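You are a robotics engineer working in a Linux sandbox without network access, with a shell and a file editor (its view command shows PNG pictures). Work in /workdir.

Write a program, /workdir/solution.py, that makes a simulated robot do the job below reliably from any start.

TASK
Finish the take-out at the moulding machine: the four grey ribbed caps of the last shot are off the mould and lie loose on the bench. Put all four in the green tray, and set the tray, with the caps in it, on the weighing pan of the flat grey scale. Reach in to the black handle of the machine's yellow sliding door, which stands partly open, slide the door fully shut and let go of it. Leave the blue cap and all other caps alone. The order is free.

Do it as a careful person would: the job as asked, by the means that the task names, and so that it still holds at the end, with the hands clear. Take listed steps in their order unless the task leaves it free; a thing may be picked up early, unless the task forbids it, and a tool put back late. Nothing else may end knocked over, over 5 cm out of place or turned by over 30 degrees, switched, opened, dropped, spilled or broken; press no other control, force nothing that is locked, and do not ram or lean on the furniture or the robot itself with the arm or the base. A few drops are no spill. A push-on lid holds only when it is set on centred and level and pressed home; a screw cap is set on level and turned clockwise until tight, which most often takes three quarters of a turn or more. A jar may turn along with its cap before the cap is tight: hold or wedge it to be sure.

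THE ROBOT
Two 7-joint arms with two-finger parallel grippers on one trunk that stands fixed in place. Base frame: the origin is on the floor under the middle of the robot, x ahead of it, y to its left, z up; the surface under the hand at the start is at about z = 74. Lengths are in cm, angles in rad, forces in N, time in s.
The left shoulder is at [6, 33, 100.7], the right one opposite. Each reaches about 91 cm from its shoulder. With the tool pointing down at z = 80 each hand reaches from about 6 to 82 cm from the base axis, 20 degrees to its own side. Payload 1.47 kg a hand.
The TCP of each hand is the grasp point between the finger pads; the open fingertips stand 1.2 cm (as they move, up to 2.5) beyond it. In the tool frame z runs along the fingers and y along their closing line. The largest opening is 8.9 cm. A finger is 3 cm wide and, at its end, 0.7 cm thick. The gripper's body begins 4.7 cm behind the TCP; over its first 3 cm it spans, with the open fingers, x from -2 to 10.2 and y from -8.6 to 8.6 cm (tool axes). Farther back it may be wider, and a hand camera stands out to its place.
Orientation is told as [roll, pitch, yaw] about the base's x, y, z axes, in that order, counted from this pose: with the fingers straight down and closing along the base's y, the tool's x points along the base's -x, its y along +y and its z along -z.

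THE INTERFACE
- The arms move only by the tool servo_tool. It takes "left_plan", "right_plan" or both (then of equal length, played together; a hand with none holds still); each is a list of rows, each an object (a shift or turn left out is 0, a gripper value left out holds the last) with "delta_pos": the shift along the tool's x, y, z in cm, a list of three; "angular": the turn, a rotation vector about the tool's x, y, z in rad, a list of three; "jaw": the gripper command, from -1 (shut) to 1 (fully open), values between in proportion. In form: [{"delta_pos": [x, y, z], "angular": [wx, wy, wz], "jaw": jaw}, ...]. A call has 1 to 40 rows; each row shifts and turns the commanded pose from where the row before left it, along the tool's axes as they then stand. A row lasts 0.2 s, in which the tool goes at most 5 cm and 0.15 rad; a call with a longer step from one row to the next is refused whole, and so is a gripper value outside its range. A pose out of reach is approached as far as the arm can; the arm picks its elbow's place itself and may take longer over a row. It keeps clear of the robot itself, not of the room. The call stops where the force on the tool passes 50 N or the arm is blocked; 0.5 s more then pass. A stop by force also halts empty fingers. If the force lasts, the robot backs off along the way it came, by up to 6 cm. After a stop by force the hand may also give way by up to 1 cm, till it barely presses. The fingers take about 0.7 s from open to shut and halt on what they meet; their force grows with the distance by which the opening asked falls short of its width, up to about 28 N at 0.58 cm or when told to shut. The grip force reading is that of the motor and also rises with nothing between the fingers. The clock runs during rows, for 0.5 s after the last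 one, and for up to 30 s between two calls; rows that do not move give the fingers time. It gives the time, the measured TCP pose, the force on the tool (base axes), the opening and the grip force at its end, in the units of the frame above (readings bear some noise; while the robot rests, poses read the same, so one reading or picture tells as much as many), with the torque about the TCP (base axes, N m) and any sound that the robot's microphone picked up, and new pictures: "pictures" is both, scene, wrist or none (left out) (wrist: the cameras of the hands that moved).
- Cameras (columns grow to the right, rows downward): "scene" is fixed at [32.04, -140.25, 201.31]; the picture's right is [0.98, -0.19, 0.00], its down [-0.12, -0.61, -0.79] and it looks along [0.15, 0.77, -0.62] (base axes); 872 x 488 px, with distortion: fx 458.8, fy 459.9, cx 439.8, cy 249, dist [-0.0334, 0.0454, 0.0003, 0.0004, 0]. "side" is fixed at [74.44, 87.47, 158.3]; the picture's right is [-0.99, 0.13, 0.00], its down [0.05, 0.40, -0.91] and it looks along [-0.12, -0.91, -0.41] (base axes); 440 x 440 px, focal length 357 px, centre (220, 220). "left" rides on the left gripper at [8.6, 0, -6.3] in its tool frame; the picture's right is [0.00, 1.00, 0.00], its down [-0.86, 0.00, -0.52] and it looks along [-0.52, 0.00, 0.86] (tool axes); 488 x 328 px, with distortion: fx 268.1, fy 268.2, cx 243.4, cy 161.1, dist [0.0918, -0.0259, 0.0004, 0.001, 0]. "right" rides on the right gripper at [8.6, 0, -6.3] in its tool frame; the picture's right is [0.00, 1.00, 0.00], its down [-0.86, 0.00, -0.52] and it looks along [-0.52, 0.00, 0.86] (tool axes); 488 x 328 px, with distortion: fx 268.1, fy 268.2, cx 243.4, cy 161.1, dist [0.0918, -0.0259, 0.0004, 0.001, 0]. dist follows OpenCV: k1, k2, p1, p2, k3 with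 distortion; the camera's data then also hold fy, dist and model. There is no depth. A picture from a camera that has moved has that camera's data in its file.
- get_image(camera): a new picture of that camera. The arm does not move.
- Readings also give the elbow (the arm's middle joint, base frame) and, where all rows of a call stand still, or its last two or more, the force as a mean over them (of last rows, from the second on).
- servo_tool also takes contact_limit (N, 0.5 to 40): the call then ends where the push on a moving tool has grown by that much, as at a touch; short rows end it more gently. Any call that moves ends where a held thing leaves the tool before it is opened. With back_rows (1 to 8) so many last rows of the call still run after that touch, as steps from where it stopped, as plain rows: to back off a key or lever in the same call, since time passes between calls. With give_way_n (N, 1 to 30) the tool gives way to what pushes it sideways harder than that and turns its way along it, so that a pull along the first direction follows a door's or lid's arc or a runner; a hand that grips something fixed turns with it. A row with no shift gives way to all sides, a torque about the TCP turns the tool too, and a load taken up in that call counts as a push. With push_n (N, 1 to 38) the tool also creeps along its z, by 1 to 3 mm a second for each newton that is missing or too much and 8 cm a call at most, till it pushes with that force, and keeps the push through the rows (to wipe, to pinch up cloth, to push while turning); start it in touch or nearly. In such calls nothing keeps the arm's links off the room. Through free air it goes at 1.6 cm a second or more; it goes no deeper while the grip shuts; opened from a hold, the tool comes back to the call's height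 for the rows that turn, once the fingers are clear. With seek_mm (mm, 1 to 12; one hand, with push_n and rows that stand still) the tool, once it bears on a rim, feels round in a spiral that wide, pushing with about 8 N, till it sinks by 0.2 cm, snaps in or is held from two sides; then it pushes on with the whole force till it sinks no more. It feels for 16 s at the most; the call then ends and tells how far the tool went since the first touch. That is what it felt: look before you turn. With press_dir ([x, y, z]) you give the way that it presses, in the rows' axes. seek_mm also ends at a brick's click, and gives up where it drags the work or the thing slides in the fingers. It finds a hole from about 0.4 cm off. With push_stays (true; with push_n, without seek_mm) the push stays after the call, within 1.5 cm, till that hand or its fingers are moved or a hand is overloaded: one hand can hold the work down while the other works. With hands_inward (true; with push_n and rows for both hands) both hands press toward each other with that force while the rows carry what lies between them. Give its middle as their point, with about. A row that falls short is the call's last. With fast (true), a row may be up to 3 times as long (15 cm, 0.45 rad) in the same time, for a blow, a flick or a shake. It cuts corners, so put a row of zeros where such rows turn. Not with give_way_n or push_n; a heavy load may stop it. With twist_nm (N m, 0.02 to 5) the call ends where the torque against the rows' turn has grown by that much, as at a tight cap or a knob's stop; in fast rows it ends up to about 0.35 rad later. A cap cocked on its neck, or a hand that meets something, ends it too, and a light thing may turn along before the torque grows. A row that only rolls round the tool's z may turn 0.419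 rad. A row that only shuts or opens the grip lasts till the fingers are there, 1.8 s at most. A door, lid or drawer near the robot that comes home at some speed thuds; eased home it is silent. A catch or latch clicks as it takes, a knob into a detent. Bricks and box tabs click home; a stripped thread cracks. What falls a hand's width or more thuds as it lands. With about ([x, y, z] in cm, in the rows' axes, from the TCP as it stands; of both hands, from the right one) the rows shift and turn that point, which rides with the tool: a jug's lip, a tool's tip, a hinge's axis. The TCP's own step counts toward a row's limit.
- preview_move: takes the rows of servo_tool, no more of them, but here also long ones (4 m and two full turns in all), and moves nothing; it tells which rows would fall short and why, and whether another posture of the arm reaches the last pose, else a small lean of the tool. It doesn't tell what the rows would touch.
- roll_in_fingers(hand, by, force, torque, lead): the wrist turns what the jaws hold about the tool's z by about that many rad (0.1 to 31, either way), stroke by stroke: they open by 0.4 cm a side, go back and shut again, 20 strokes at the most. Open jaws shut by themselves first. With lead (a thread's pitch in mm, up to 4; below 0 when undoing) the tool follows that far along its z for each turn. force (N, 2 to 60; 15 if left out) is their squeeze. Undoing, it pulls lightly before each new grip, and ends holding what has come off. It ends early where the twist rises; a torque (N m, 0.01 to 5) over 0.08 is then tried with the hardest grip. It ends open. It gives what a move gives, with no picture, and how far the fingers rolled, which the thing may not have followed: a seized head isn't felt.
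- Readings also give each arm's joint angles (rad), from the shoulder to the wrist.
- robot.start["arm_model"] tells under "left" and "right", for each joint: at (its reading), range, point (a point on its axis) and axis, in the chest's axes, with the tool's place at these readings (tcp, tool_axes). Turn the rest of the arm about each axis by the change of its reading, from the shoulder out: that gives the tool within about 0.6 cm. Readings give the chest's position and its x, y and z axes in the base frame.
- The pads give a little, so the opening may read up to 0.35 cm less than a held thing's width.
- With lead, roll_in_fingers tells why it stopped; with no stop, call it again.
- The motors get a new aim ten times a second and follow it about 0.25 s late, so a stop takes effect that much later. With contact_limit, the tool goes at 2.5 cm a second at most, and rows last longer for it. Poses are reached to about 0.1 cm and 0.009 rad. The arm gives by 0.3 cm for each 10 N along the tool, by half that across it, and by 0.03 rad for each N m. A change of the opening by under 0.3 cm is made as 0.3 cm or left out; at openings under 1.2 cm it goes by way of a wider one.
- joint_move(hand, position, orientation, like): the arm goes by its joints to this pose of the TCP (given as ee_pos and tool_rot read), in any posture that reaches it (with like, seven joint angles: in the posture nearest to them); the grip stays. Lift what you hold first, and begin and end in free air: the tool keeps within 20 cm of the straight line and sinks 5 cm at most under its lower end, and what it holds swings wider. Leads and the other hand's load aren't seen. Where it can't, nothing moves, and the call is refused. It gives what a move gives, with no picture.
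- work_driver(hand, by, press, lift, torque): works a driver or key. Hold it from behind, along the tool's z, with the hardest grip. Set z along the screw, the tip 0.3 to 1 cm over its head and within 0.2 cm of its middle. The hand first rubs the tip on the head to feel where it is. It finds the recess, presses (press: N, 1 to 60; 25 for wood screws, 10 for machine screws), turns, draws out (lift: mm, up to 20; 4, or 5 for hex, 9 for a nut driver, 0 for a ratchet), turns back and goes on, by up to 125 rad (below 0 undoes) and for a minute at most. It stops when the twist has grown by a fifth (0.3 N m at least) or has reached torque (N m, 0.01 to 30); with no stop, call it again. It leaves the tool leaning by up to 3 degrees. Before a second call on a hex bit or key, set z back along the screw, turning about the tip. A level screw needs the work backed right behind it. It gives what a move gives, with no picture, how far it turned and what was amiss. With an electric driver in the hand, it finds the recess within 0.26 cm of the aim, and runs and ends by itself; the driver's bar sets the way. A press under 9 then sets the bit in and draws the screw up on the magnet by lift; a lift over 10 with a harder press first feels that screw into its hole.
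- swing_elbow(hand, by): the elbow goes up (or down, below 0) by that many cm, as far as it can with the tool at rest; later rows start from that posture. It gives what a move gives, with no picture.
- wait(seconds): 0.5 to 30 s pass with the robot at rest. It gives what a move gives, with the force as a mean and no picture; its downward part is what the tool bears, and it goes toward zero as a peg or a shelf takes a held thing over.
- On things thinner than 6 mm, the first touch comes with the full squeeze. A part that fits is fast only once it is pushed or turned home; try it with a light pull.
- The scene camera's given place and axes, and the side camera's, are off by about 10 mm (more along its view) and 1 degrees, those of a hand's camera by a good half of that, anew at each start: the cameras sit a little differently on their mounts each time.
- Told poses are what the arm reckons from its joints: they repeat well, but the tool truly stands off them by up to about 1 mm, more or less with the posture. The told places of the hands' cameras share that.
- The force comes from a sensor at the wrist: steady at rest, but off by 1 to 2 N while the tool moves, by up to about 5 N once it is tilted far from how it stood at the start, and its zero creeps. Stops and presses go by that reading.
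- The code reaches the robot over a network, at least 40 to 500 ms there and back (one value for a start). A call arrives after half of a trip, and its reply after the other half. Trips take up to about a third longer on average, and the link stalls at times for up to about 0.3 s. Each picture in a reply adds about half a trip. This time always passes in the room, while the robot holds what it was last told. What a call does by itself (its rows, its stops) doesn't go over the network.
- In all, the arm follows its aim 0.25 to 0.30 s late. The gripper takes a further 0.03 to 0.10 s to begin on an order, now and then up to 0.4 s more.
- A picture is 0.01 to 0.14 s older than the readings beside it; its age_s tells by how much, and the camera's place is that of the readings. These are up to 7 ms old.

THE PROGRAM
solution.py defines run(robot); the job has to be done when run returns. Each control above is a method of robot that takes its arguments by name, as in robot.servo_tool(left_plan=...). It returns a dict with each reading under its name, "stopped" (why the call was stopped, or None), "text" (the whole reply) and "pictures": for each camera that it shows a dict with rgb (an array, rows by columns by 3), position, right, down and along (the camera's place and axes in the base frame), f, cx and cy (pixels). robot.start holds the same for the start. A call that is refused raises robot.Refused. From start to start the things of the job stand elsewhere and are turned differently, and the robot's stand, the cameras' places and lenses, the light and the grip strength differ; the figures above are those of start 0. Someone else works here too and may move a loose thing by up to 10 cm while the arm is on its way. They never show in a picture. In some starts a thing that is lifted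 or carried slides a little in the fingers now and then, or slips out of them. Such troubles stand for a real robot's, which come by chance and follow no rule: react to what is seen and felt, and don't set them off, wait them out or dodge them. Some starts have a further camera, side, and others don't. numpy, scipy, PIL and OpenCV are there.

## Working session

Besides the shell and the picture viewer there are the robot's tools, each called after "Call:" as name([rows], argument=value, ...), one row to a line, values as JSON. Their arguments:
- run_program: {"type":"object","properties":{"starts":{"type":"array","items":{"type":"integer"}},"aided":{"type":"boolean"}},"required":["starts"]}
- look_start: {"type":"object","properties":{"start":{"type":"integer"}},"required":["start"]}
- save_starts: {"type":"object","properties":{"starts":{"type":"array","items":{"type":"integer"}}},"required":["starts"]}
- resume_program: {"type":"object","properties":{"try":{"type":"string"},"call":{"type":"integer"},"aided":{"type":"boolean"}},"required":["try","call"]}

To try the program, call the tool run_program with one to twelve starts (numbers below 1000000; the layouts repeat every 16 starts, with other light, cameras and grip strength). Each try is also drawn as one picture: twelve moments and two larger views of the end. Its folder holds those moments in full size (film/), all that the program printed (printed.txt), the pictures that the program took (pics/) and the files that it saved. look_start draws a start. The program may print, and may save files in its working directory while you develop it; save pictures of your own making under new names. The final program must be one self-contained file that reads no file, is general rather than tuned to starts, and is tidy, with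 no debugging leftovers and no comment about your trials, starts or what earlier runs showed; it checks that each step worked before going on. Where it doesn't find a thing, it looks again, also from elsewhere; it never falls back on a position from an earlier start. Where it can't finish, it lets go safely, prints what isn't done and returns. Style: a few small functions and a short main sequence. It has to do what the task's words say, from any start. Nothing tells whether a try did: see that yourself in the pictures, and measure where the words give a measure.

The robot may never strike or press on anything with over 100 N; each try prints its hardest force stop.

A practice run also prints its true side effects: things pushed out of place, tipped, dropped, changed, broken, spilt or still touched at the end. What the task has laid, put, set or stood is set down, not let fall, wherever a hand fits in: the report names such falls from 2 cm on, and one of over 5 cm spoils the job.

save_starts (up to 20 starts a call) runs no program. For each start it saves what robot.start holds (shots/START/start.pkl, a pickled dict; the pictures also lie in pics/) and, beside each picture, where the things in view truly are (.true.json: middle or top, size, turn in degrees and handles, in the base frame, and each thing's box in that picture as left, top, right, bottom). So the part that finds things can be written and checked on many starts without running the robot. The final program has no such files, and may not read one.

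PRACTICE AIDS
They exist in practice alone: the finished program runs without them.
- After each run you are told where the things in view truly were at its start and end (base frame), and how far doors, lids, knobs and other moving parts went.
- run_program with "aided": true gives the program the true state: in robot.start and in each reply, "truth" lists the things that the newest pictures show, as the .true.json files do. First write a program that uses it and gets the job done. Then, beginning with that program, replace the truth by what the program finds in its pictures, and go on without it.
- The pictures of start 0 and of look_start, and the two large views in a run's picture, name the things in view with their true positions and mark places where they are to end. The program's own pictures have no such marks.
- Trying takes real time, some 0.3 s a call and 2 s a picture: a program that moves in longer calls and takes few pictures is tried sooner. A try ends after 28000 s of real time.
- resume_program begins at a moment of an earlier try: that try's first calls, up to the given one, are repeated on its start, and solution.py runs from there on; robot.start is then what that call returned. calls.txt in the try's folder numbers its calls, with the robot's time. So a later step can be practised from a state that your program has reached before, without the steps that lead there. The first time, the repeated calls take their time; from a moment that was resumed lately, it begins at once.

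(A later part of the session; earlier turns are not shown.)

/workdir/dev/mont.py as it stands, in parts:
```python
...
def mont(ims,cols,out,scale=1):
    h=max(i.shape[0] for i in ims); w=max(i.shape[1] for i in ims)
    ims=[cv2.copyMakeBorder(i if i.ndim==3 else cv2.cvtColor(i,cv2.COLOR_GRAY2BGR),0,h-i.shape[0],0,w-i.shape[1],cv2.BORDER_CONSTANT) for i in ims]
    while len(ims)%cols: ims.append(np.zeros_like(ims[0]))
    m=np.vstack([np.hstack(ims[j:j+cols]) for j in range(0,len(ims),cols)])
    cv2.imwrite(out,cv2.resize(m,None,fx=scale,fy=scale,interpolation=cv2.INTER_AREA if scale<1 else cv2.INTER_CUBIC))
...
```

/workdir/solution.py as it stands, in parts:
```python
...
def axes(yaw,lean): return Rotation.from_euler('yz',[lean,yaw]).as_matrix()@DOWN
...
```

```bash
cd /workdir && ls && cat solution.py && ls dev runs && cat dev/mont.py
```

```text
dev
pics
runs
shots
solution.py
start0
import numpy as np, pickle, time
from scipy.spatial.transform import Rotation
DOWN=np.diag([-1.,1,-1]); PI=np.pi
def axes(yaw,lean): return Rotation.from_euler('yz',[lean,yaw]).as_matrix()@DOWN
LOG=[]; TRUTH={}
class Hand:
    def __init__(s,robot,name,side):
        s.robot,s.name,s.side=robot,name,side; s.shoulder=np.array([6,33*side,100.7]); s.take(robot.start)
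    def take(s,r,tag=None):
        s.reply=r
        s.axes=Rotation.from_euler('xyz',r[s.name+'_tool_rot']).as_matrix()@DOWN
        yaw=np.arctan2(-s.axes[0,1],s.axes[1,1])%(2*PI)
        s.pose=np.array([*r[s.name+'_ee_pos'],yaw,np.arctan2(-s.axes[2,0],-s.axes[2,2])*-1])
        s.width=r[s.name+'_gripper_width']
        for t in r.get('truth',[]): TRUTH[t['name']]=t
        print(s.name,np.round(s.pose,2),r[s.name+'_joint angles'],s.width,r['clock'],r['stopped'],round(time.time()%1000,1))
    def rows(s,path,step=4.5):
        rows=[]; last,A=s.pose,s.axes
        for goal in path:
            d=goal-last
            n=int(max(np.linalg.norm(d[:3])/step,np.linalg.norm(d[3:])/.12))+1
            for p in np.linspace(last,goal,n+1)[1:]:
                B=axes(*p[3:]); rows.append({'delta_pos':(A.T@(p-last)[:3]).tolist(),'angular':Rotation.from_matrix(A.T@B).as_rotvec().tolist()}); last,A=p,B
        return rows
    def can(s,path):
        r=s.robot.preview_move(**{s.name+'_plan':s.rows(path,12)[:40]}); return 'short' not in r['text']
    def move(s,*path,step=4.5,gap=None,**k):
        rows=s.rows([np.array(p,float) for p in path],step)
        if gap is not None: rows[0]['jaw']=gap/4.45-1
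        for i in range(0,len(rows),40): s.take(s.robot.servo_tool(**{s.name+'_plan':rows[i:i+40]},**k))
    def grip(s,gap): s.take(s.robot.servo_tool(**{s.name+'_plan':[{'jaw':gap/4.45-1}]}))
    def swing(s,p):
        p=np.array(p,float); az=np.arctan2(p[1]-s.shoulder[1],p[0]-s.shoulder[0])
        like=[-s.side*az,-.3,0,1.8,0,1.2-p[4],s.side*(p[3]-PI-az)]
        rpy=[0,p[4],p[3]]
        try: s.take(s.robot.joint_move(hand=s.name,position=p[:3].tolist(),orientation=rpy,like=like))
        except s.robot.Refused as e: print('REFUSED',p,e); s.move(p)
    def look(s,tag):
        r=s.robot.get_image(camera=s.name)
        for t in r.get('truth',[]): TRUTH[t['name']]=t
        LOG.append(dict(tag=tag,hand=s.name,pic=r['pictures'][s.name],pose=s.pose,axes=s.axes,width=s.width,truth=dict(TRUTH)))
        if len(LOG)==1: print(r.keys())
def above(x,y,z,yaw):
    return np.array([*(np.array([x,y,z])-axes(yaw,.545)@[8.6,0,-6.3]),yaw,.545])
def run(robot):
    H={n:Hand(robot,n,s) for n,s in (('left',1),('right',-1))}
    for h in H.values():
        h.swing(above(43,48*h.side,132,PI)); h.look('open'); h.grip(0); h.look('survey')
    for h in H.values():
        h.swing(above(43,14*h.side,132,PI)); h.look('survey'); h.grip(8.9); h.look('open'); h.swing(above(43,48*h.side,132,PI))
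    door=TRUTH['yellow safety door']['handles'][0]
    h=H['left' if door[1]>0 else 'right']
    t=TRUTH['green cap tray']['centre']; s=TRUTH['bench scale pan']['top']
    h.swing(above(t[0]-4,t[1],115,PI)); h.look('tray')
    for n,c in list(TRUTH.items()):
        if 'moulded cap' not in n: continue
        c=c['centre']
        az=np.arctan2(c[1]-h.shoulder[1],c[0]-6)
        for lean,dy in [(0,0),(-.25,0),(.25,2.2),(.25,-2.2)]:
            p=np.array([c[0],c[1],83,PI+az*.5+dy+np.random.uniform(-.5,.5),lean])
            if h.can([p,p-[0,0,6.3,0,0]]): break
        else: print('NOWAY',c); continue
        h.move(p,gap=8); h.look('cap')
        h.move(above(45,c[1]*.5+t[1]*.5,110,PI))
    h.swing(above(s[0]-6,s[1],108,PI)); h.look('scale')
    for y in (18,34):
        h.swing([50,h.side*y,135,PI,PI/2]); h.look('doorfar')
    for dy in (-6,6):
        h.move([68,door[1]+dy,129,PI,PI/2]); h.look('doornear')
    print('can',h.can([np.array([78,door[1],120,PI,PI/2]),np.array([90.3,door[1],120,PI,PI/2]),np.array([90.3,door[1]-23,120,PI,PI/2])]))
    pickle.dump(LOG,open('log.pkl','wb'))
dev:
base.py
m_left.png
m_right.png
m_scene0.png
m_scene1.png
m_side.png
mont.py
summ.py
z1.png

runs:
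003_start0
004_start0
005_start2
006_start18
006_start34
007_start1
008_start10
008_start11
008_start12
008_start14
008_start15
008_start16
008_start20
008_start24
008_start29
008_start3
008_start5
008_start7
import cv2,numpy as np,glob,sys
def mont(ims,cols,out,scale=1):
    h=max(i.shape[0] for i in ims); w=max(i.shape[1] for i in ims)
    ims=[cv2.copyMakeBorder(i if i.ndim==3 else cv2.cvtColor(i,cv2.COLOR_GRAY2BGR),0,h-i.shape[0],0,w-i.shape[1],cv2.BORDER_CONSTANT) for i in ims]
    while len(ims)%cols: ims.append(np.zeros_like(ims[0]))
    m=np.vstack([np.hstack(ims[j:j+cols]) for j in range(0,len(ims),cols)])
    cv2.imwrite(out,cv2.resize(m,None,fx=scale,fy=scale,interpolation=cv2.INTER_AREA if scale<1 else cv2.INTER_CUBIC))
if __name__=='__main__':
    cols=int(sys.argv[1]); scale=float(sys.argv[2]); fs=sys.argv[3:]
    ims=[]
    for f in fs:
        i=cv2.imread(f); cv2.putText(i,f.split('/')[-1][:-4],(3,14),0,.5,(0,255,255),1); ims.append(i)
    mont(ims,cols,'/workdir/dev/z1.png',scale)
```

```bash
cd /workdir && cp solution.py dev/collect1.py && cat > dev/data.py <<'E'
import pickle,glob,numpy as np,cv2,sys
sys.path.insert(0,'/workdir/dev')
from mont import mont
def logs():
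    out={}
    for f in sorted(glob.glob('/workdir/runs/00[78]*/log.pkl')):
        out[int(f.split('start')[1].split('/')[0])]=pickle.load(open(f,'rb'))
    return dict(sorted(out.items()))
def bgr(p): return np.ascontiguousarray(p['rgb'][...,::-1])
E
python3 - <<'E'
import sys; sys.path.insert(0,'/workdir/dev')
from data import *
L=logs()
print(L.keys())
l=L[1]
for e in l: print(e['tag'],e['hand'],np.round(e['pose'],2),e['width'])
print({k:v for k,v in l[0]['pic'].items() if k!='rgb'})
for k,v in l[-1]['truth'].items(): print(v)
ims=[]
for s,l in L.items():
    for e in l:
        if e['tag']=='survey' and abs(e['pose'][1])<20 and e['hand']==('left' if l[-1]['truth']['yellow safety door']['handles'][0][1]>0 else 'right'):
            i=bgr(e['pic']); cv2.putText(i,str(s),(3,14),0,.5,(0,255,255),1); ims.append(i)
mont(ims[:12],3,'/workdir/dev/z1.png',1)
E
```

```text
dict_keys([1, 3, 5, 7, 10, 11, 12, 14, 15, 16, 20, 24, 29])
open left [ 38.9   48.02 122.16   3.14   0.54] 8.87
survey left [ 38.89  48.01 122.14   3.14   0.54] 0.0
open right [ 38.92 -48.   122.16   3.14   0.54] 8.87
survey right [ 38.93 -48.01 122.14   3.14   0.54] 0.0
survey left [ 38.88  13.92 122.1    3.14   0.54] 0.0
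open left [ 38.88  14.01 122.13   3.14   0.55] 8.87
survey right [ 38.84 -13.92 122.13   3.14   0.55] 0.0
open right [ 38.93 -14.03 122.16   3.14   0.55] 8.87
tray left [ 42.56  42.24 105.25   3.14   0.55] 8.87
cap left [ 2.249e+01  5.018e+01  8.289e+01  3.480e+00 -1.000e-02] 7.96
cap left [22.5  29.44 83.    3.11 -0.24] 7.96
cap left [50.95 19.   83.09  3.26  0.  ] 7.96
cap left [ 39.51 -18.43  83.03   2.64   0.  ] 7.96
scale left [42.71  3.02 98.14  3.14  0.55] 7.96
doorfar left [ 49.98  18.02 135.03   3.14   1.57] 7.96
doorfar left [ 49.96  34.   134.98   3.14   1.57] 7.96
doornear left [ 68.08  30.07 128.95   3.15   1.57] 7.96
doornear left [ 67.99  41.74 129.05   3.14   1.57] 7.96
{'position': array([ 43.07,  47.97, 132.  ]), 'right': array([-0.0034, -1.    , -0.0029]), 'down': array([-1.    ,  0.0034,  0.0023]), 'along': array([-0.0021,  0.0029, -1.    ]), 'f': 268.1, 'cx': 243.4, 'cy': 161.1, 'fy': 268.2, 'dist': array([ 0.0918, -0.0259,  0.0004,  0.001 ,  0.    ]), 'model': 'radial', 'age_s': 0.131}
{'name': 'moulded cap from the upper near mould core', 'centre': [22.5, 50.4, 75.3], 'size': [5.8, 5.8, 2.6], 'yaw': 144.0, 'tilt': 0, 'foot_top_z': [74.0, 76.6]}
{'name': 'green cap tray', 'centre': [50.7, 42.2, 75.7], 'size': [29.0, 21.0, 3.5], 'yaw': 71.0, 'tilt': 0, 'foot_top_z': [74.0, 77.5]}
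{'name': 'moulded cap from the upper far mould core', 'centre': [22.4, 29.4, 75.3], 'size': [5.8, 5.8, 2.6], 'yaw': -68.0, 'tilt': 0, 'foot_top_z': [74.0, 76.6]}
{'name': 'moulded cap from the lower near mould core', 'centre': [51.0, 18.9, 75.3], 'size': [5.8, 5.8, 2.6], 'yaw': -7.0, 'tilt': 0, 'foot_top_z': [74.0, 76.6]}
{'name': 'moulded cap from the lower far mould core', 'centre': [39.4, -18.4, 75.3], 'size': [5.8, 5.8, 2.6], 'yaw': -142.0, 'tilt': 0, 'foot_top_z': [74.0, 76.6]}
{'name': 'bench scale pan', 'top': [52.8, 3.0, 75.8], 'size': [14.6, 14.0], 'yaw': -90.0}
{'name': 'yellow safety door', 'centre': [95.6, 83.6, 151.0], 'handles': [[90.3, 35.9, 122.2]], 'moves': 'slides', 'axis': [0.0, 1.0, 0.0], 'now': 20.0, 'shut_open': [0.0, 82.0]}
{'name': 'cup gauge', 'centre': [71.5, 31.0, 75.0], 'size': [9.2, 9.2, 2.0], 'yaw': -90.0, 'tilt': 0, 'foot_top_z': [74.0, 76.0]}
{'name': 'left bench drawer', 'centre': [33.3, 55.0, 61.6], 'handles': [[15.7, 55.0, 64.0]], 'moves': 'slides', 'axis': [-1.0, 0.0, 0.0], 'now': 0.0, 'shut_open': [0.0, 36.0]}
{'name': 'bench scale tare button', 'centre': [42.4, -2.5, 75.9], 'handles': [[42.4, -2.5, 76.1]], 'moves': 'slides', 'axis': [0.0, 0.0, -1.0], 'now': -0.0, 'shut_open': [0.0, 0.2]}
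{'name': 'bench scale', 'centre': [51.0, 3.0, 74.9], 'size': [17.0, 22.0, 1.8], 'yaw': -90.0, 'tilt': 0, 'foot_top_z': [74.0, 75.8]}
{'name': 'ribbed cap', 'centre': [80.0, 21.0, 75.3], 'size': [5.8, 5.8, 2.6], 'yaw': -90.0, 'tilt': 0, 'foot_top_z': [74.0, 76.6]}
{'name': 'spare wear plate', 'centre': [78.0, 8.0, 75.1], 'size': [12.0, 9.0, 2.2], 'yaw': -90.0, 'tilt': 0, 'foot_top_z': [74.0, 76.2]}
{'name': 'ink pad', 'centre': [79.5, -5.5, 74.8], 'size': [11.0, 14.4, 1.6], 'yaw': -90.0, 'tilt': 0, 'foot_top_z': [74.0, 75.6]}
{'name': 'sponge', 'centre': [59.0, -24.0, 75.6], 'corners': [[62.7, -27.9, 74.3], [61.2, -19.1, 74.3], [55.3, -20.1, 74.3], [56.8, -28.9, 75.7]], 'top_z': 77.2}
{'name': 'marker pen', 'centre': [49.0, -25.0, 74.9], 'size': [13.5, 2.0, 1.8], 'yaw': -70.0, 'tilt': 0, 'foot_top_z': [74.0, 75.8]}
{'name': 'brass mould brush', 'centre': [69.8, -23.4, 74.9], 'size': [17.0, 2.4, 1.8], 'yaw': -95.0, 'tilt': 0, 'foot_top_z': [74.0, 75.8]}
{'name': 'mould release spray can', 'centre': [83.5, -16.5, 82.9], 'size': [6.6, 6.6, 17.8], 'yaw': -175.0, 'tilt': 0, 'foot_top_z': [74.0, 91.8]}
{'name': 'rust guard spray can', 'centre': [83.0, -26.5, 82.9], 'size': [6.6, 6.6, 17.8], 'yaw': -168.0, 'tilt': 0, 'foot_top_z': [74.0, 91.8]}
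{'name': 'mould open key', 'centre': [94.8, 3.6, 128.6], 'handles': [[94.7, 3.6, 128.6]], 'moves': 'slides', 'axis': [1.0, 0.0, 0.0], 'now': -0.0, 'shut_open': [0.0, 0.2]}
{'name': 'nozzle in key', 'centre': [94.8, 3.6, 130.6], 'handles': [[94.7, 3.6, 130.6]], 'moves': 'slides', 'axis': [1.0, 0.0, 0.0], 'now': -0.0, 'shut_open': [0.0, 0.2]}
{'name': 'semi-auto key', 'centre': [94.8, 3.6, 126.6], 'handles': [[94.7, 3.6, 126.6]], 'moves': 'slides', 'axis': [1.0, 0.0, 0.0], 'now': -0.0, 'shut_open': [0.0, 0.2]}
{'name': 'lube key', 'centre': [94.8, 3.6, 132.7], 'handles': [[94.7, 3.6, 132.7]], 'moves': 'slides', 'axis': [1.0, 0.0, 0.0], 'now': -0.0, 'shut_open': [0.0, 0.2]}
{'name': 'cycle start key', 'centre': [94.8, 3.6, 124.5], 'handles': [[94.7, 3.6, 124.5]], 'moves': 'slides', 'axis': [1.0, 0.0, 0.0], 'now': -0.0, 'shut_open': [0.0, 0.2]}
{'name': 'temperature minus key', 'centre': [94.8, 3.6, 134.8], 'handles': [[94.7, 3.6, 134.8]], 'moves': 'slides', 'axis': [1.0, 0.0, 0.0], 'now': -0.0, 'shut_open': [0.0, 0.2]}
{'name': 'dose minus key', 'centre': [94.8, 3.6, 136.8], 'handles': [[94.7, 3.6, 136.8]], 'moves': 'slides', 'axis': [1.0, 0.0, 0.0], 'now': -0.0, 'shut_open': [0.0, 0.2]}
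{'name': 'speed page key', 'centre': [94.8, 3.6, 139.2], 'handles': [[94.7, 3.6, 139.2]], 'moves': 'slides', 'axis': [1.0, 0.0, 0.0], 'now': -0.0, 'shut_open': [0.0, 0.2]}
{'name': 'mould close key', 'centre': [94.8, 1.5, 128.6], 'handles': [[94.7, 1.5, 128.6]], 'moves': 'slides', 'axis': [1.0, 0.0, 0.0], 'now': -0.0, 'shut_open': [0.0, 0.2]}
```

View /workdir/dev/z1.png

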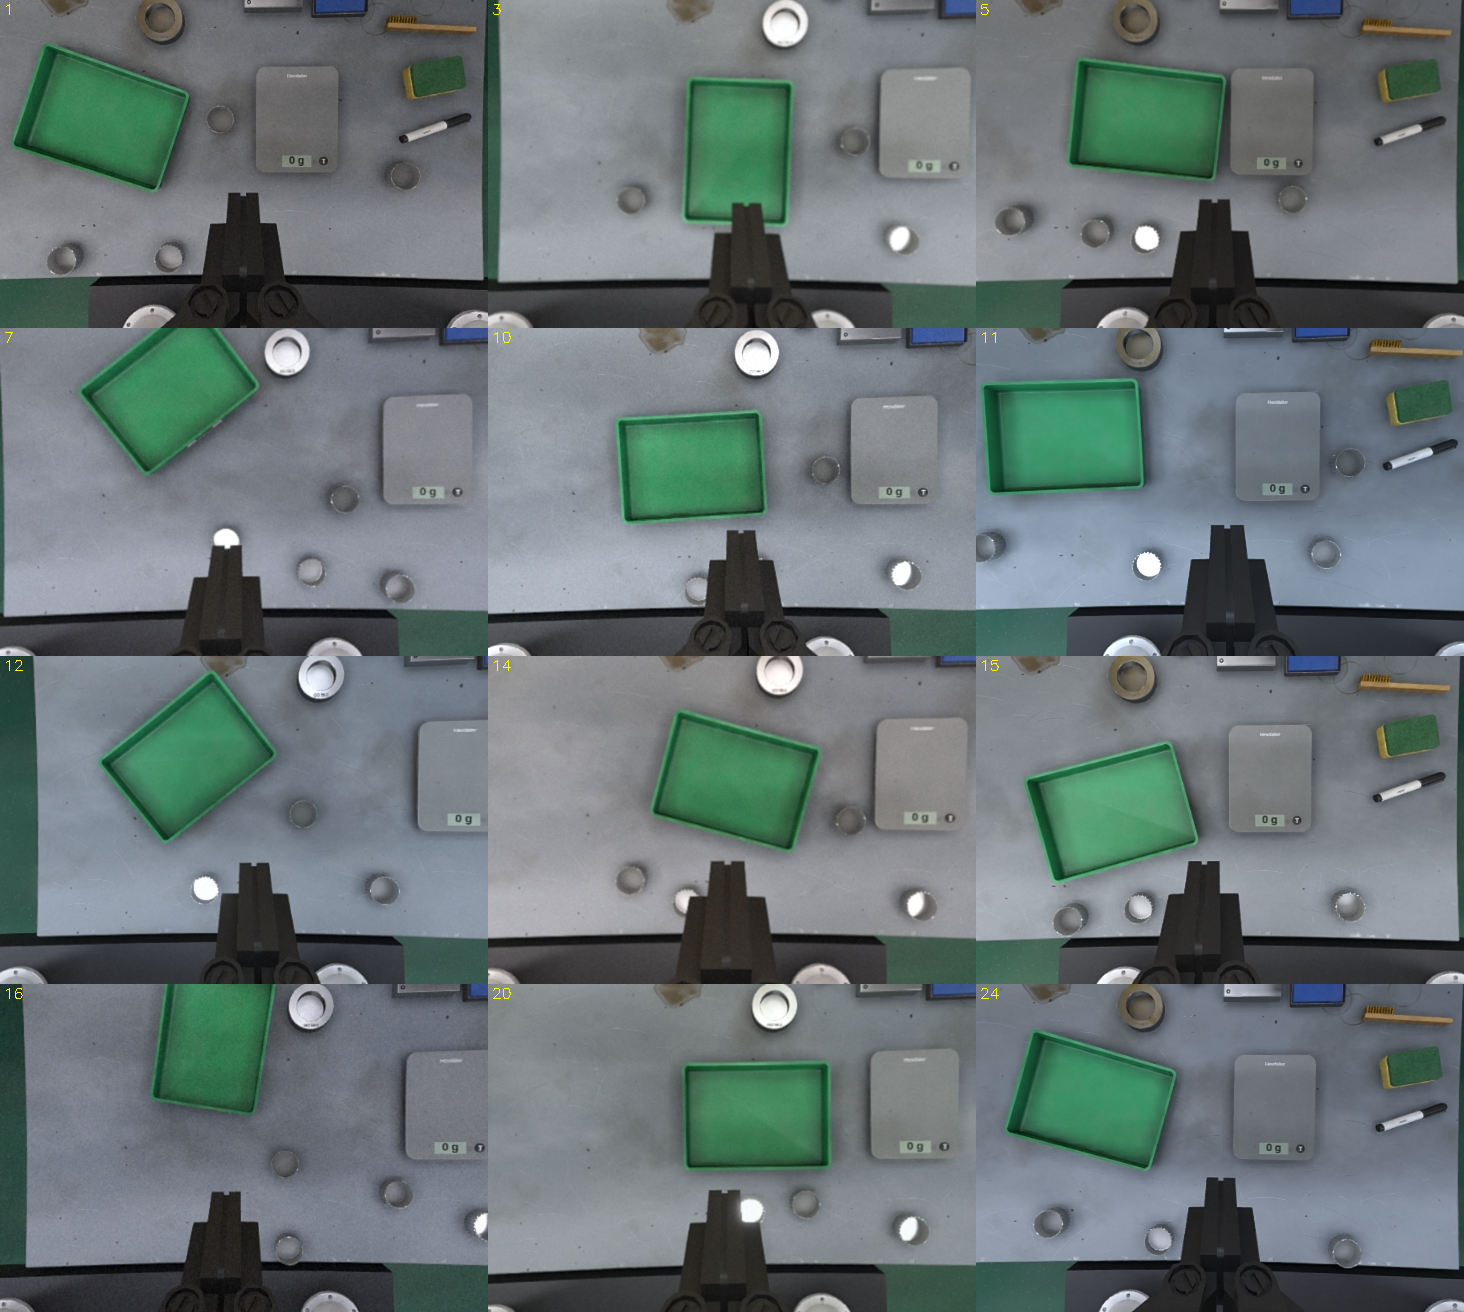

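```bash
cd /workdir && python3 - <<'E'
import sys; sys.path.insert(0,'/workdir/dev')
from data import *
L=logs()
ims=[]
for s,l in L.items():
    c=[e for e in l if e['tag']=='cap']
    for e in c[s%2::2]:
        i=bgr(e['pic']); cv2.putText(i,str(s),(3,14),0,.5,(0,255,255),1); ims.append(i)
mont(ims[:24],4,'/workdir/dev/z1.png',.8)
for s,l in L.items():
    for e in l[:4:2]:
        p=e['pic']; A=e['axes']
        print(s,e['hand'],np.round(A.T@(p['position']-e['pose'][:3]),2),np.round(A.T@p['along'],3),p['f'],p['cx'],p['cy'],p['rgb'].shape,p.get('dist'))
E
```

```text
1 left [ 8.64  0.02 -6.29] [-0.517 -0.001  0.856] 268.1 243.4 161.1 (328, 488, 3) [ 0.0918 -0.0259  0.0004  0.001   0.    ]
1 right [ 8.62 -0.08 -6.37] [-0.517 -0.001  0.856] 268.1 243.4 161.1 (328, 488, 3) [ 0.0918 -0.0259  0.0004  0.001   0.    ]
3 left [ 8.57  0.02 -6.33] [-0.516 -0.001  0.856] 268.1 243.4 161.1 (328, 488, 3) [ 0.0918 -0.0259  0.0004  0.001   0.    ]
3 right [ 8.57 -0.03 -6.36] [-0.516  0.001  0.857] 268.1 243.4 161.1 (328, 488, 3) [ 0.0918 -0.0259  0.0004  0.001   0.    ]
5 left [ 8.67 -0.03 -6.32] [-0.518  0.003  0.855] 268.1 243.4 161.1 (328, 488, 3) [ 0.0918 -0.0259  0.0004  0.001   0.    ]
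5 right [ 8.6   0.05 -6.42] [-0.517  0.001  0.856] 268.1 243.4 161.1 (328, 488, 3) [ 0.0918 -0.0259  0.0004  0.001   0.    ]
7 left [ 8.64 -0.06 -6.26] [-0.517  0.002  0.856] 268.1 243.4 161.1 (328, 488, 3) [ 0.0918 -0.0259  0.0004  0.001   0.    ]
7 right [ 8.57  0.03 -6.35] [-0.516 -0.001  0.857] 268.1 243.4 161.1 (328, 488, 3) [ 0.0918 -0.0259  0.0004  0.001   0.    ]
10 left [ 8.66  0.04 -6.28] [-0.517  0.     0.856] 268.1 243.4 161.1 (328, 488, 3) [ 0.0918 -0.0259  0.0004  0.001   0.    ]
10 right [ 8.63 -0.1  -6.34] [-0.518  0.001  0.856] 268.1 243.4 161.1 (328, 488, 3) [ 0.0918 -0.0259  0.0004  0.001   0.    ]
11 left [ 8.62  0.06 -6.33] [-0.516 -0.003  0.857] 268.1 243.4 161.1 (328, 488, 3) [ 0.0918 -0.0259  0.0004  0.001   0.    ]
11 right [ 8.62 -0.04 -6.35] [-0.517 -0.003  0.856] 268.1 243.4 161.1 (328, 488, 3) [ 0.0918 -0.0259  0.0004  0.001   0.    ]
12 left [ 8.64 -0.03 -6.26] [-0.516  0.001  0.857] 268.1 243.4 161.1 (328, 488, 3) [ 0.0918 -0.0259  0.0004  0.001   0.    ]
12 right [ 8.6   0.05 -6.39] [-0.516 -0.     0.857] 268.1 243.4 161.1 (328, 488, 3) [ 0.0918 -0.0259  0.0004  0.001   0.    ]
14 left [ 8.71  0.05 -6.33] [-0.518 -0.004  0.855] 268.1 243.4 161.1 (328, 488, 3) [ 0.0918 -0.0259  0.0004  0.001   0.    ]
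14 right [ 8.61 -0.09 -6.37] [-0.516 -0.     0.857] 268.1 243.4 161.1 (328, 488, 3) [ 0.0918 -0.0259  0.0004  0.001   0.    ]
15 left [ 8.67  0.03 -6.37] [-0.515  0.     0.857] 268.1 243.4 161.1 (328, 488, 3) [ 0.0918 -0.0259  0.0004  0.001   0.    ]
15 right [ 8.6  -0.02 -6.3 ] [-0.516  0.001  0.857] 268.1 243.4 161.1 (328, 488, 3) [ 0.0918 -0.0259  0.0004  0.001   0.    ]
16 left [ 8.6   0.03 -6.3 ] [-0.518  0.001  0.855] 268.1 243.4 161.1 (328, 488, 3) [ 0.0918 -0.0259  0.0004  0.001   0.    ]
16 right [ 8.6  -0.06 -6.31] [-0.518  0.003  0.855] 268.1 243.4 161.1 (328, 488, 3) [ 0.0918 -0.0259  0.0004  0.001   0.    ]
20 left [ 8.57  0.01 -6.27] [-0.516  0.001  0.856] 268.1 243.4 161.1 (328, 488, 3) [ 0.0918 -0.0259  0.0004  0.001   0.    ]
20 right [ 8.68 -0.06 -6.24] [-0.518  0.001  0.855] 268.1 243.4 161.1 (328, 488, 3) [ 0.0918 -0.0259  0.0004  0.001   0.    ]
24 left [ 8.67  0.02 -6.34] [-0.516 -0.001  0.857] 268.1 243.4 161.1 (328, 488, 3) [ 0.0918 -0.0259  0.0004  0.001   0.    ]
24 right [ 8.55 -0.   -6.36] [-0.516  0.     0.856] 268.1 243.4 161.1 (328, 488, 3) [ 0.0918 -0.0259  0.0004  0.001   0.    ]
29 left [ 8.63 -0.01 -6.27] [-0.516  0.     0.856] 268.1 243.4 161.1 (328, 488, 3) [ 0.0918 -0.0259  0.0004  0.001   0.    ]
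29 right [ 8.29  0.04 -5.89] [-0.516  0.001  0.857] 268.1 243.4 161.1 (328, 488, 3) [ 0.0918 -0.0259  0.0004  0.001   0.    ]
```

View /workdir/dev/z1.png

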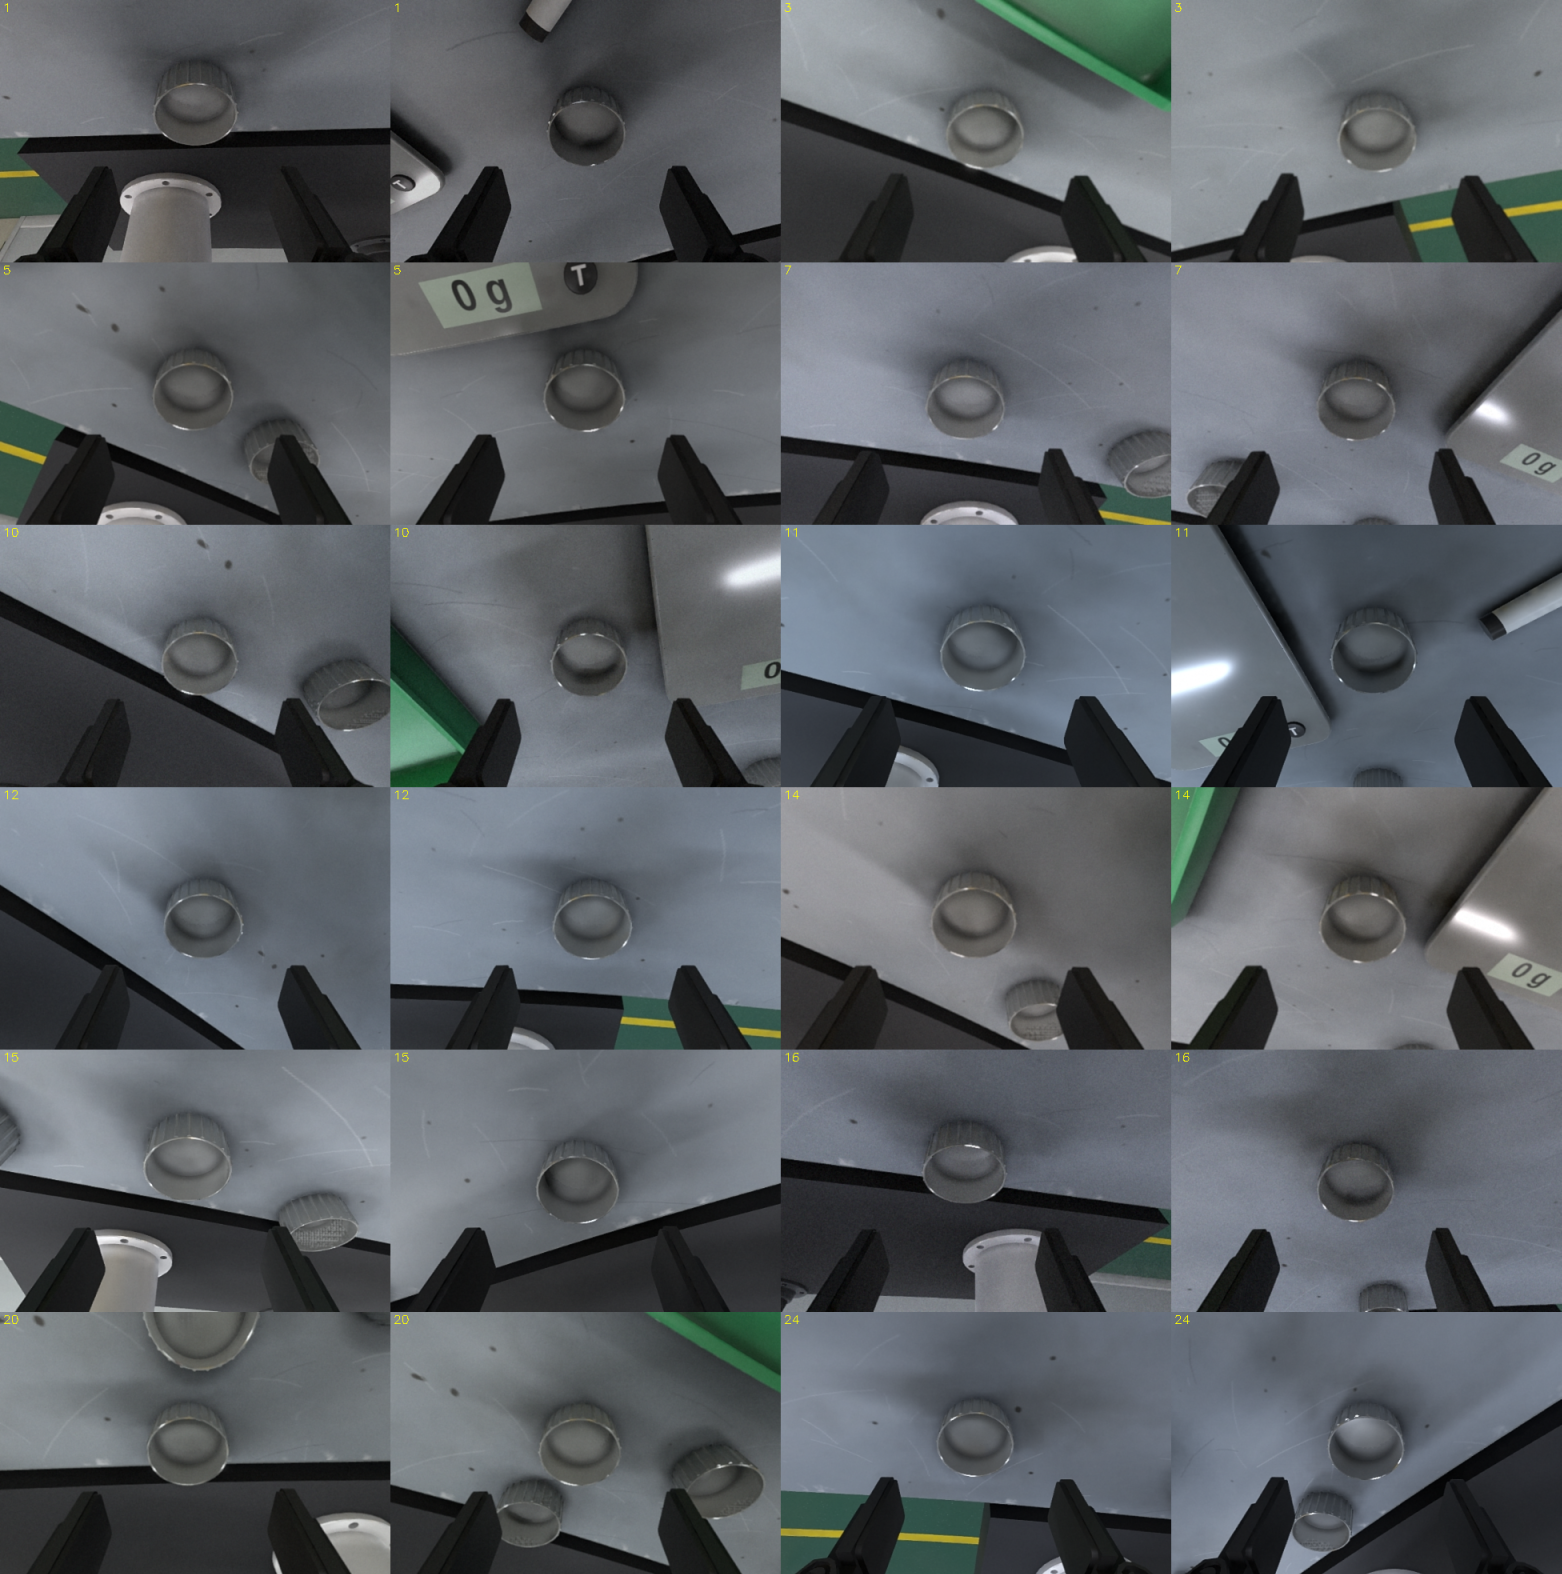

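```bash
cd /workdir && cat > dev/per.py <<'E'
import numpy as np, cv2
PI=np.pi
CELL=0.2
XS=np.arange(12,88,CELL); YS=np.arange(-88,88,CELL)
GRID=np.stack(np.meshgrid(XS,YS,indexing='ij'),-1)
class View:
    def __init__(s,pic,shift=np.zeros(3)):
        s.rgb=pic['rgb'].astype(np.float32)
        s.axes=np.stack([pic['right'],pic['down'],pic['along']],1)
        s.pos=pic['position']+s.axes@shift
        s.K=np.array([[pic['f'],0,pic['cx']],[0,pic.get('fy',pic['f']),pic['cy']],[0,0,1]])
        s.dist=np.array(pic.get('dist',np.zeros(5)),float)
    def pixels(s,P):
        c=(P-s.pos)@s.axes
        xy=c[...,:2]/np.maximum(c[...,2:],1e-3)
        r2=np.minimum((xy**2).sum(-1,keepdims=True),1.5)
        return xy*(1+s.dist[0]*r2+s.dist[1]*r2**2)*np.diag(s.K)[:2]+s.K[:2,2]
    def rays(s,px):
        xy=cv2.undistortPoints(np.float64(px).reshape(-1,1,2),s.K,s.dist)[:,0]
        return np.c_[xy,np.ones(len(xy))]@s.axes.T
    def top(s,z):
        px=s.pixels(np.dstack([GRID,np.full(GRID.shape[:2],z)])).astype(np.float32)
        blur=max(.5,.45*CELL*s.K[0,0]/(s.pos[2]-z))
        img=cv2.remap(cv2.GaussianBlur(s.rgb,(0,0),blur),px,None,cv2.INTER_LINEAR,borderMode=cv2.BORDER_REPLICATE)
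        h,w=s.rgb.shape[:2]
        seen=(px[...,0]>1)&(px[...,0]<w-2)&(px[...,1]>1)&(px[...,1]<h-2)
        return img,seen
    def edges(s,z,k=3):
        img,seen=s.top(z)
        img=np.log(img+20)
        g=cv2.Sobel(img,-1,0,1)+1j*cv2.Sobel(img,-1,1,0)
        J=(g*g).sum(-1)
        noise=np.median(abs(J[seen]))
        return J/(abs(J)+k*k*noise)*seen, seen
def kernel(points,normals):
    r=int(np.abs(points).max()/CELL)+2
    K=np.zeros((2*r+1,2*r+1),complex)
    p=points/CELL+r; i=np.floor(p).astype(int); f=p-i
    for a in (0,1):
        for b in (0,1):
            np.add.at(K,(i[:,0]+a,i[:,1]+b),normals**2*abs(1-a-f[:,0])*abs(1-b-f[:,1]))
    return K/len(points)
def match(field,K):
    return sum(cv2.filter2D(np.float32(part(field)),-1,np.float32(part(K)),borderType=cv2.BORDER_CONSTANT) for part in (np.real,np.imag))
def ring(r):
    n=np.exp(1j*np.linspace(0,2*PI,120,endpoint=False))
    return kernel(np.c_[n.real,n.imag]*r,n)
E
cat > dev/t1.py <<'E'
from data import *; from per import *
import time
L=logs()
def idx(p): return (int(round((p[0]-XS[0])/CELL)),int(round((p[1]-YS[0])/CELL)))
ims=[]
for s,l in L.items():
    caps=[t['centre'] for n,t in l[-1]['truth'].items() if 'moulded cap' in n]
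    out=[]
    for e in l:
        if e['tag']!='cap': continue
        v=View(e['pic']); t=time.time()
        F,seen=v.edges(76.6)
        i,j=idx(e['pose'])
        best=[]
        for r in np.arange(2.4,3.3,.1):
            S=match(F[i-40:i+41,j-40:j+41],ring(r))[28:53,28:53]; a=np.unravel_index(S.argmax(),S.shape); best.append((S.max(),r,(a[0]-12)*CELL,(a[1]-12)*CELL))
        b=max(best); d=e['axes'][:2,:2].T@b[2:]
        out.append('%.2f r%.1f (%.1f %.1f)'%(b[0],b[1],*d))
        im=np.uint8(v.top(76.6)[0][i-40:i+41,j-40:j+41,::-1]); ims+= [im,cv2.cvtColor(np.uint8(abs(F[i-40:i+41,j-40:j+41])*255),cv2.COLOR_GRAY2BGR)]
    print(s,*out,sep=' | ')
mont(ims,8,'z1.png',1.6)
E
cd dev && time python3 t1.py
```

```text
1 | 0.70 r2.4 (1.7 -0.0) | 0.65 r2.7 (0.6 -0.0) | 0.65 r2.4 (0.2 0.0) | 0.78 r2.6 (0.4 -0.0)
3 | 0.72 r2.5 (-0.5 0.3) | 0.65 r2.4 (0.9 0.4) | 0.72 r2.7 (0.1 0.6) | 0.71 r2.6 (1.3 0.6)
5 | 0.68 r2.4 (1.3 -0.1) | 0.71 r2.4 (1.3 -0.1) | 0.64 r2.7 (0.5 -0.3) | 0.67 r2.4 (0.2 -0.2)
7 | 0.70 r2.6 (-0.6 -0.6) | 0.66 r2.4 (0.6 -0.7) | 0.71 r2.4 (0.5 -0.6) | 0.68 r2.8 (-0.5 -0.7)
10 | 0.67 r2.4 (0.9 0.1) | 0.67 r2.4 (-0.4 0.2) | 0.70 r2.6 (-0.1 0.2) | 0.70 r2.5 (-0.2 0.1)
11 | 0.82 r2.5 (1.5 0.3) | 0.76 r2.5 (1.6 0.4) | 0.69 r2.7 (1.7 0.1) | 0.74 r2.8 (0.7 0.4)
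12 | 0.77 r2.4 (0.8 0.3) | 0.76 r2.7 (1.4 0.4) | 0.75 r2.4 (1.0 0.5) | 0.83 r2.8 (0.0 0.3)
14 | 0.71 r2.6 (1.2 -0.3) | 0.71 r2.7 (-0.2 -0.4) | 0.70 r3.0 (0.2 -0.4) | 0.74 r3.0 (0.2 -0.1)
15 | 0.61 r2.4 (1.3 -0.7) | 0.58 r2.7 (1.7 -0.3) | 0.70 r2.9 (-0.2 -0.6) | 0.72 r2.7 (-0.1 -0.6)
16 | 0.62 r2.6 (1.7 -0.7) | 0.73 r2.6 (-0.2 -0.6) | 0.76 r2.6 (-0.3 -0.8) | 0.70 r2.6 (1.3 -0.7)
20 | 0.71 r2.4 (1.0 -0.4) | 0.62 r2.4 (1.1 -0.3) | 0.66 r2.4 (1.1 -0.4) | 0.70 r2.7 (1.4 -0.3)
24 | 0.68 r2.4 (1.4 -0.1) | 0.65 r2.5 (2.3 0.4) | 0.70 r2.6 (0.6 -0.0) | 0.79 r2.7 (0.6 0.1)
29 | 0.76 r2.5 (0.3 -0.0) | 0.63 r2.4 (1.4 0.1) | 0.68 r2.4 (1.5 -0.2) | 0.66 r2.4 (-0.0 -0.2)
real	0m3.903s
user	0m3.368s
sys	0m0.796s
```

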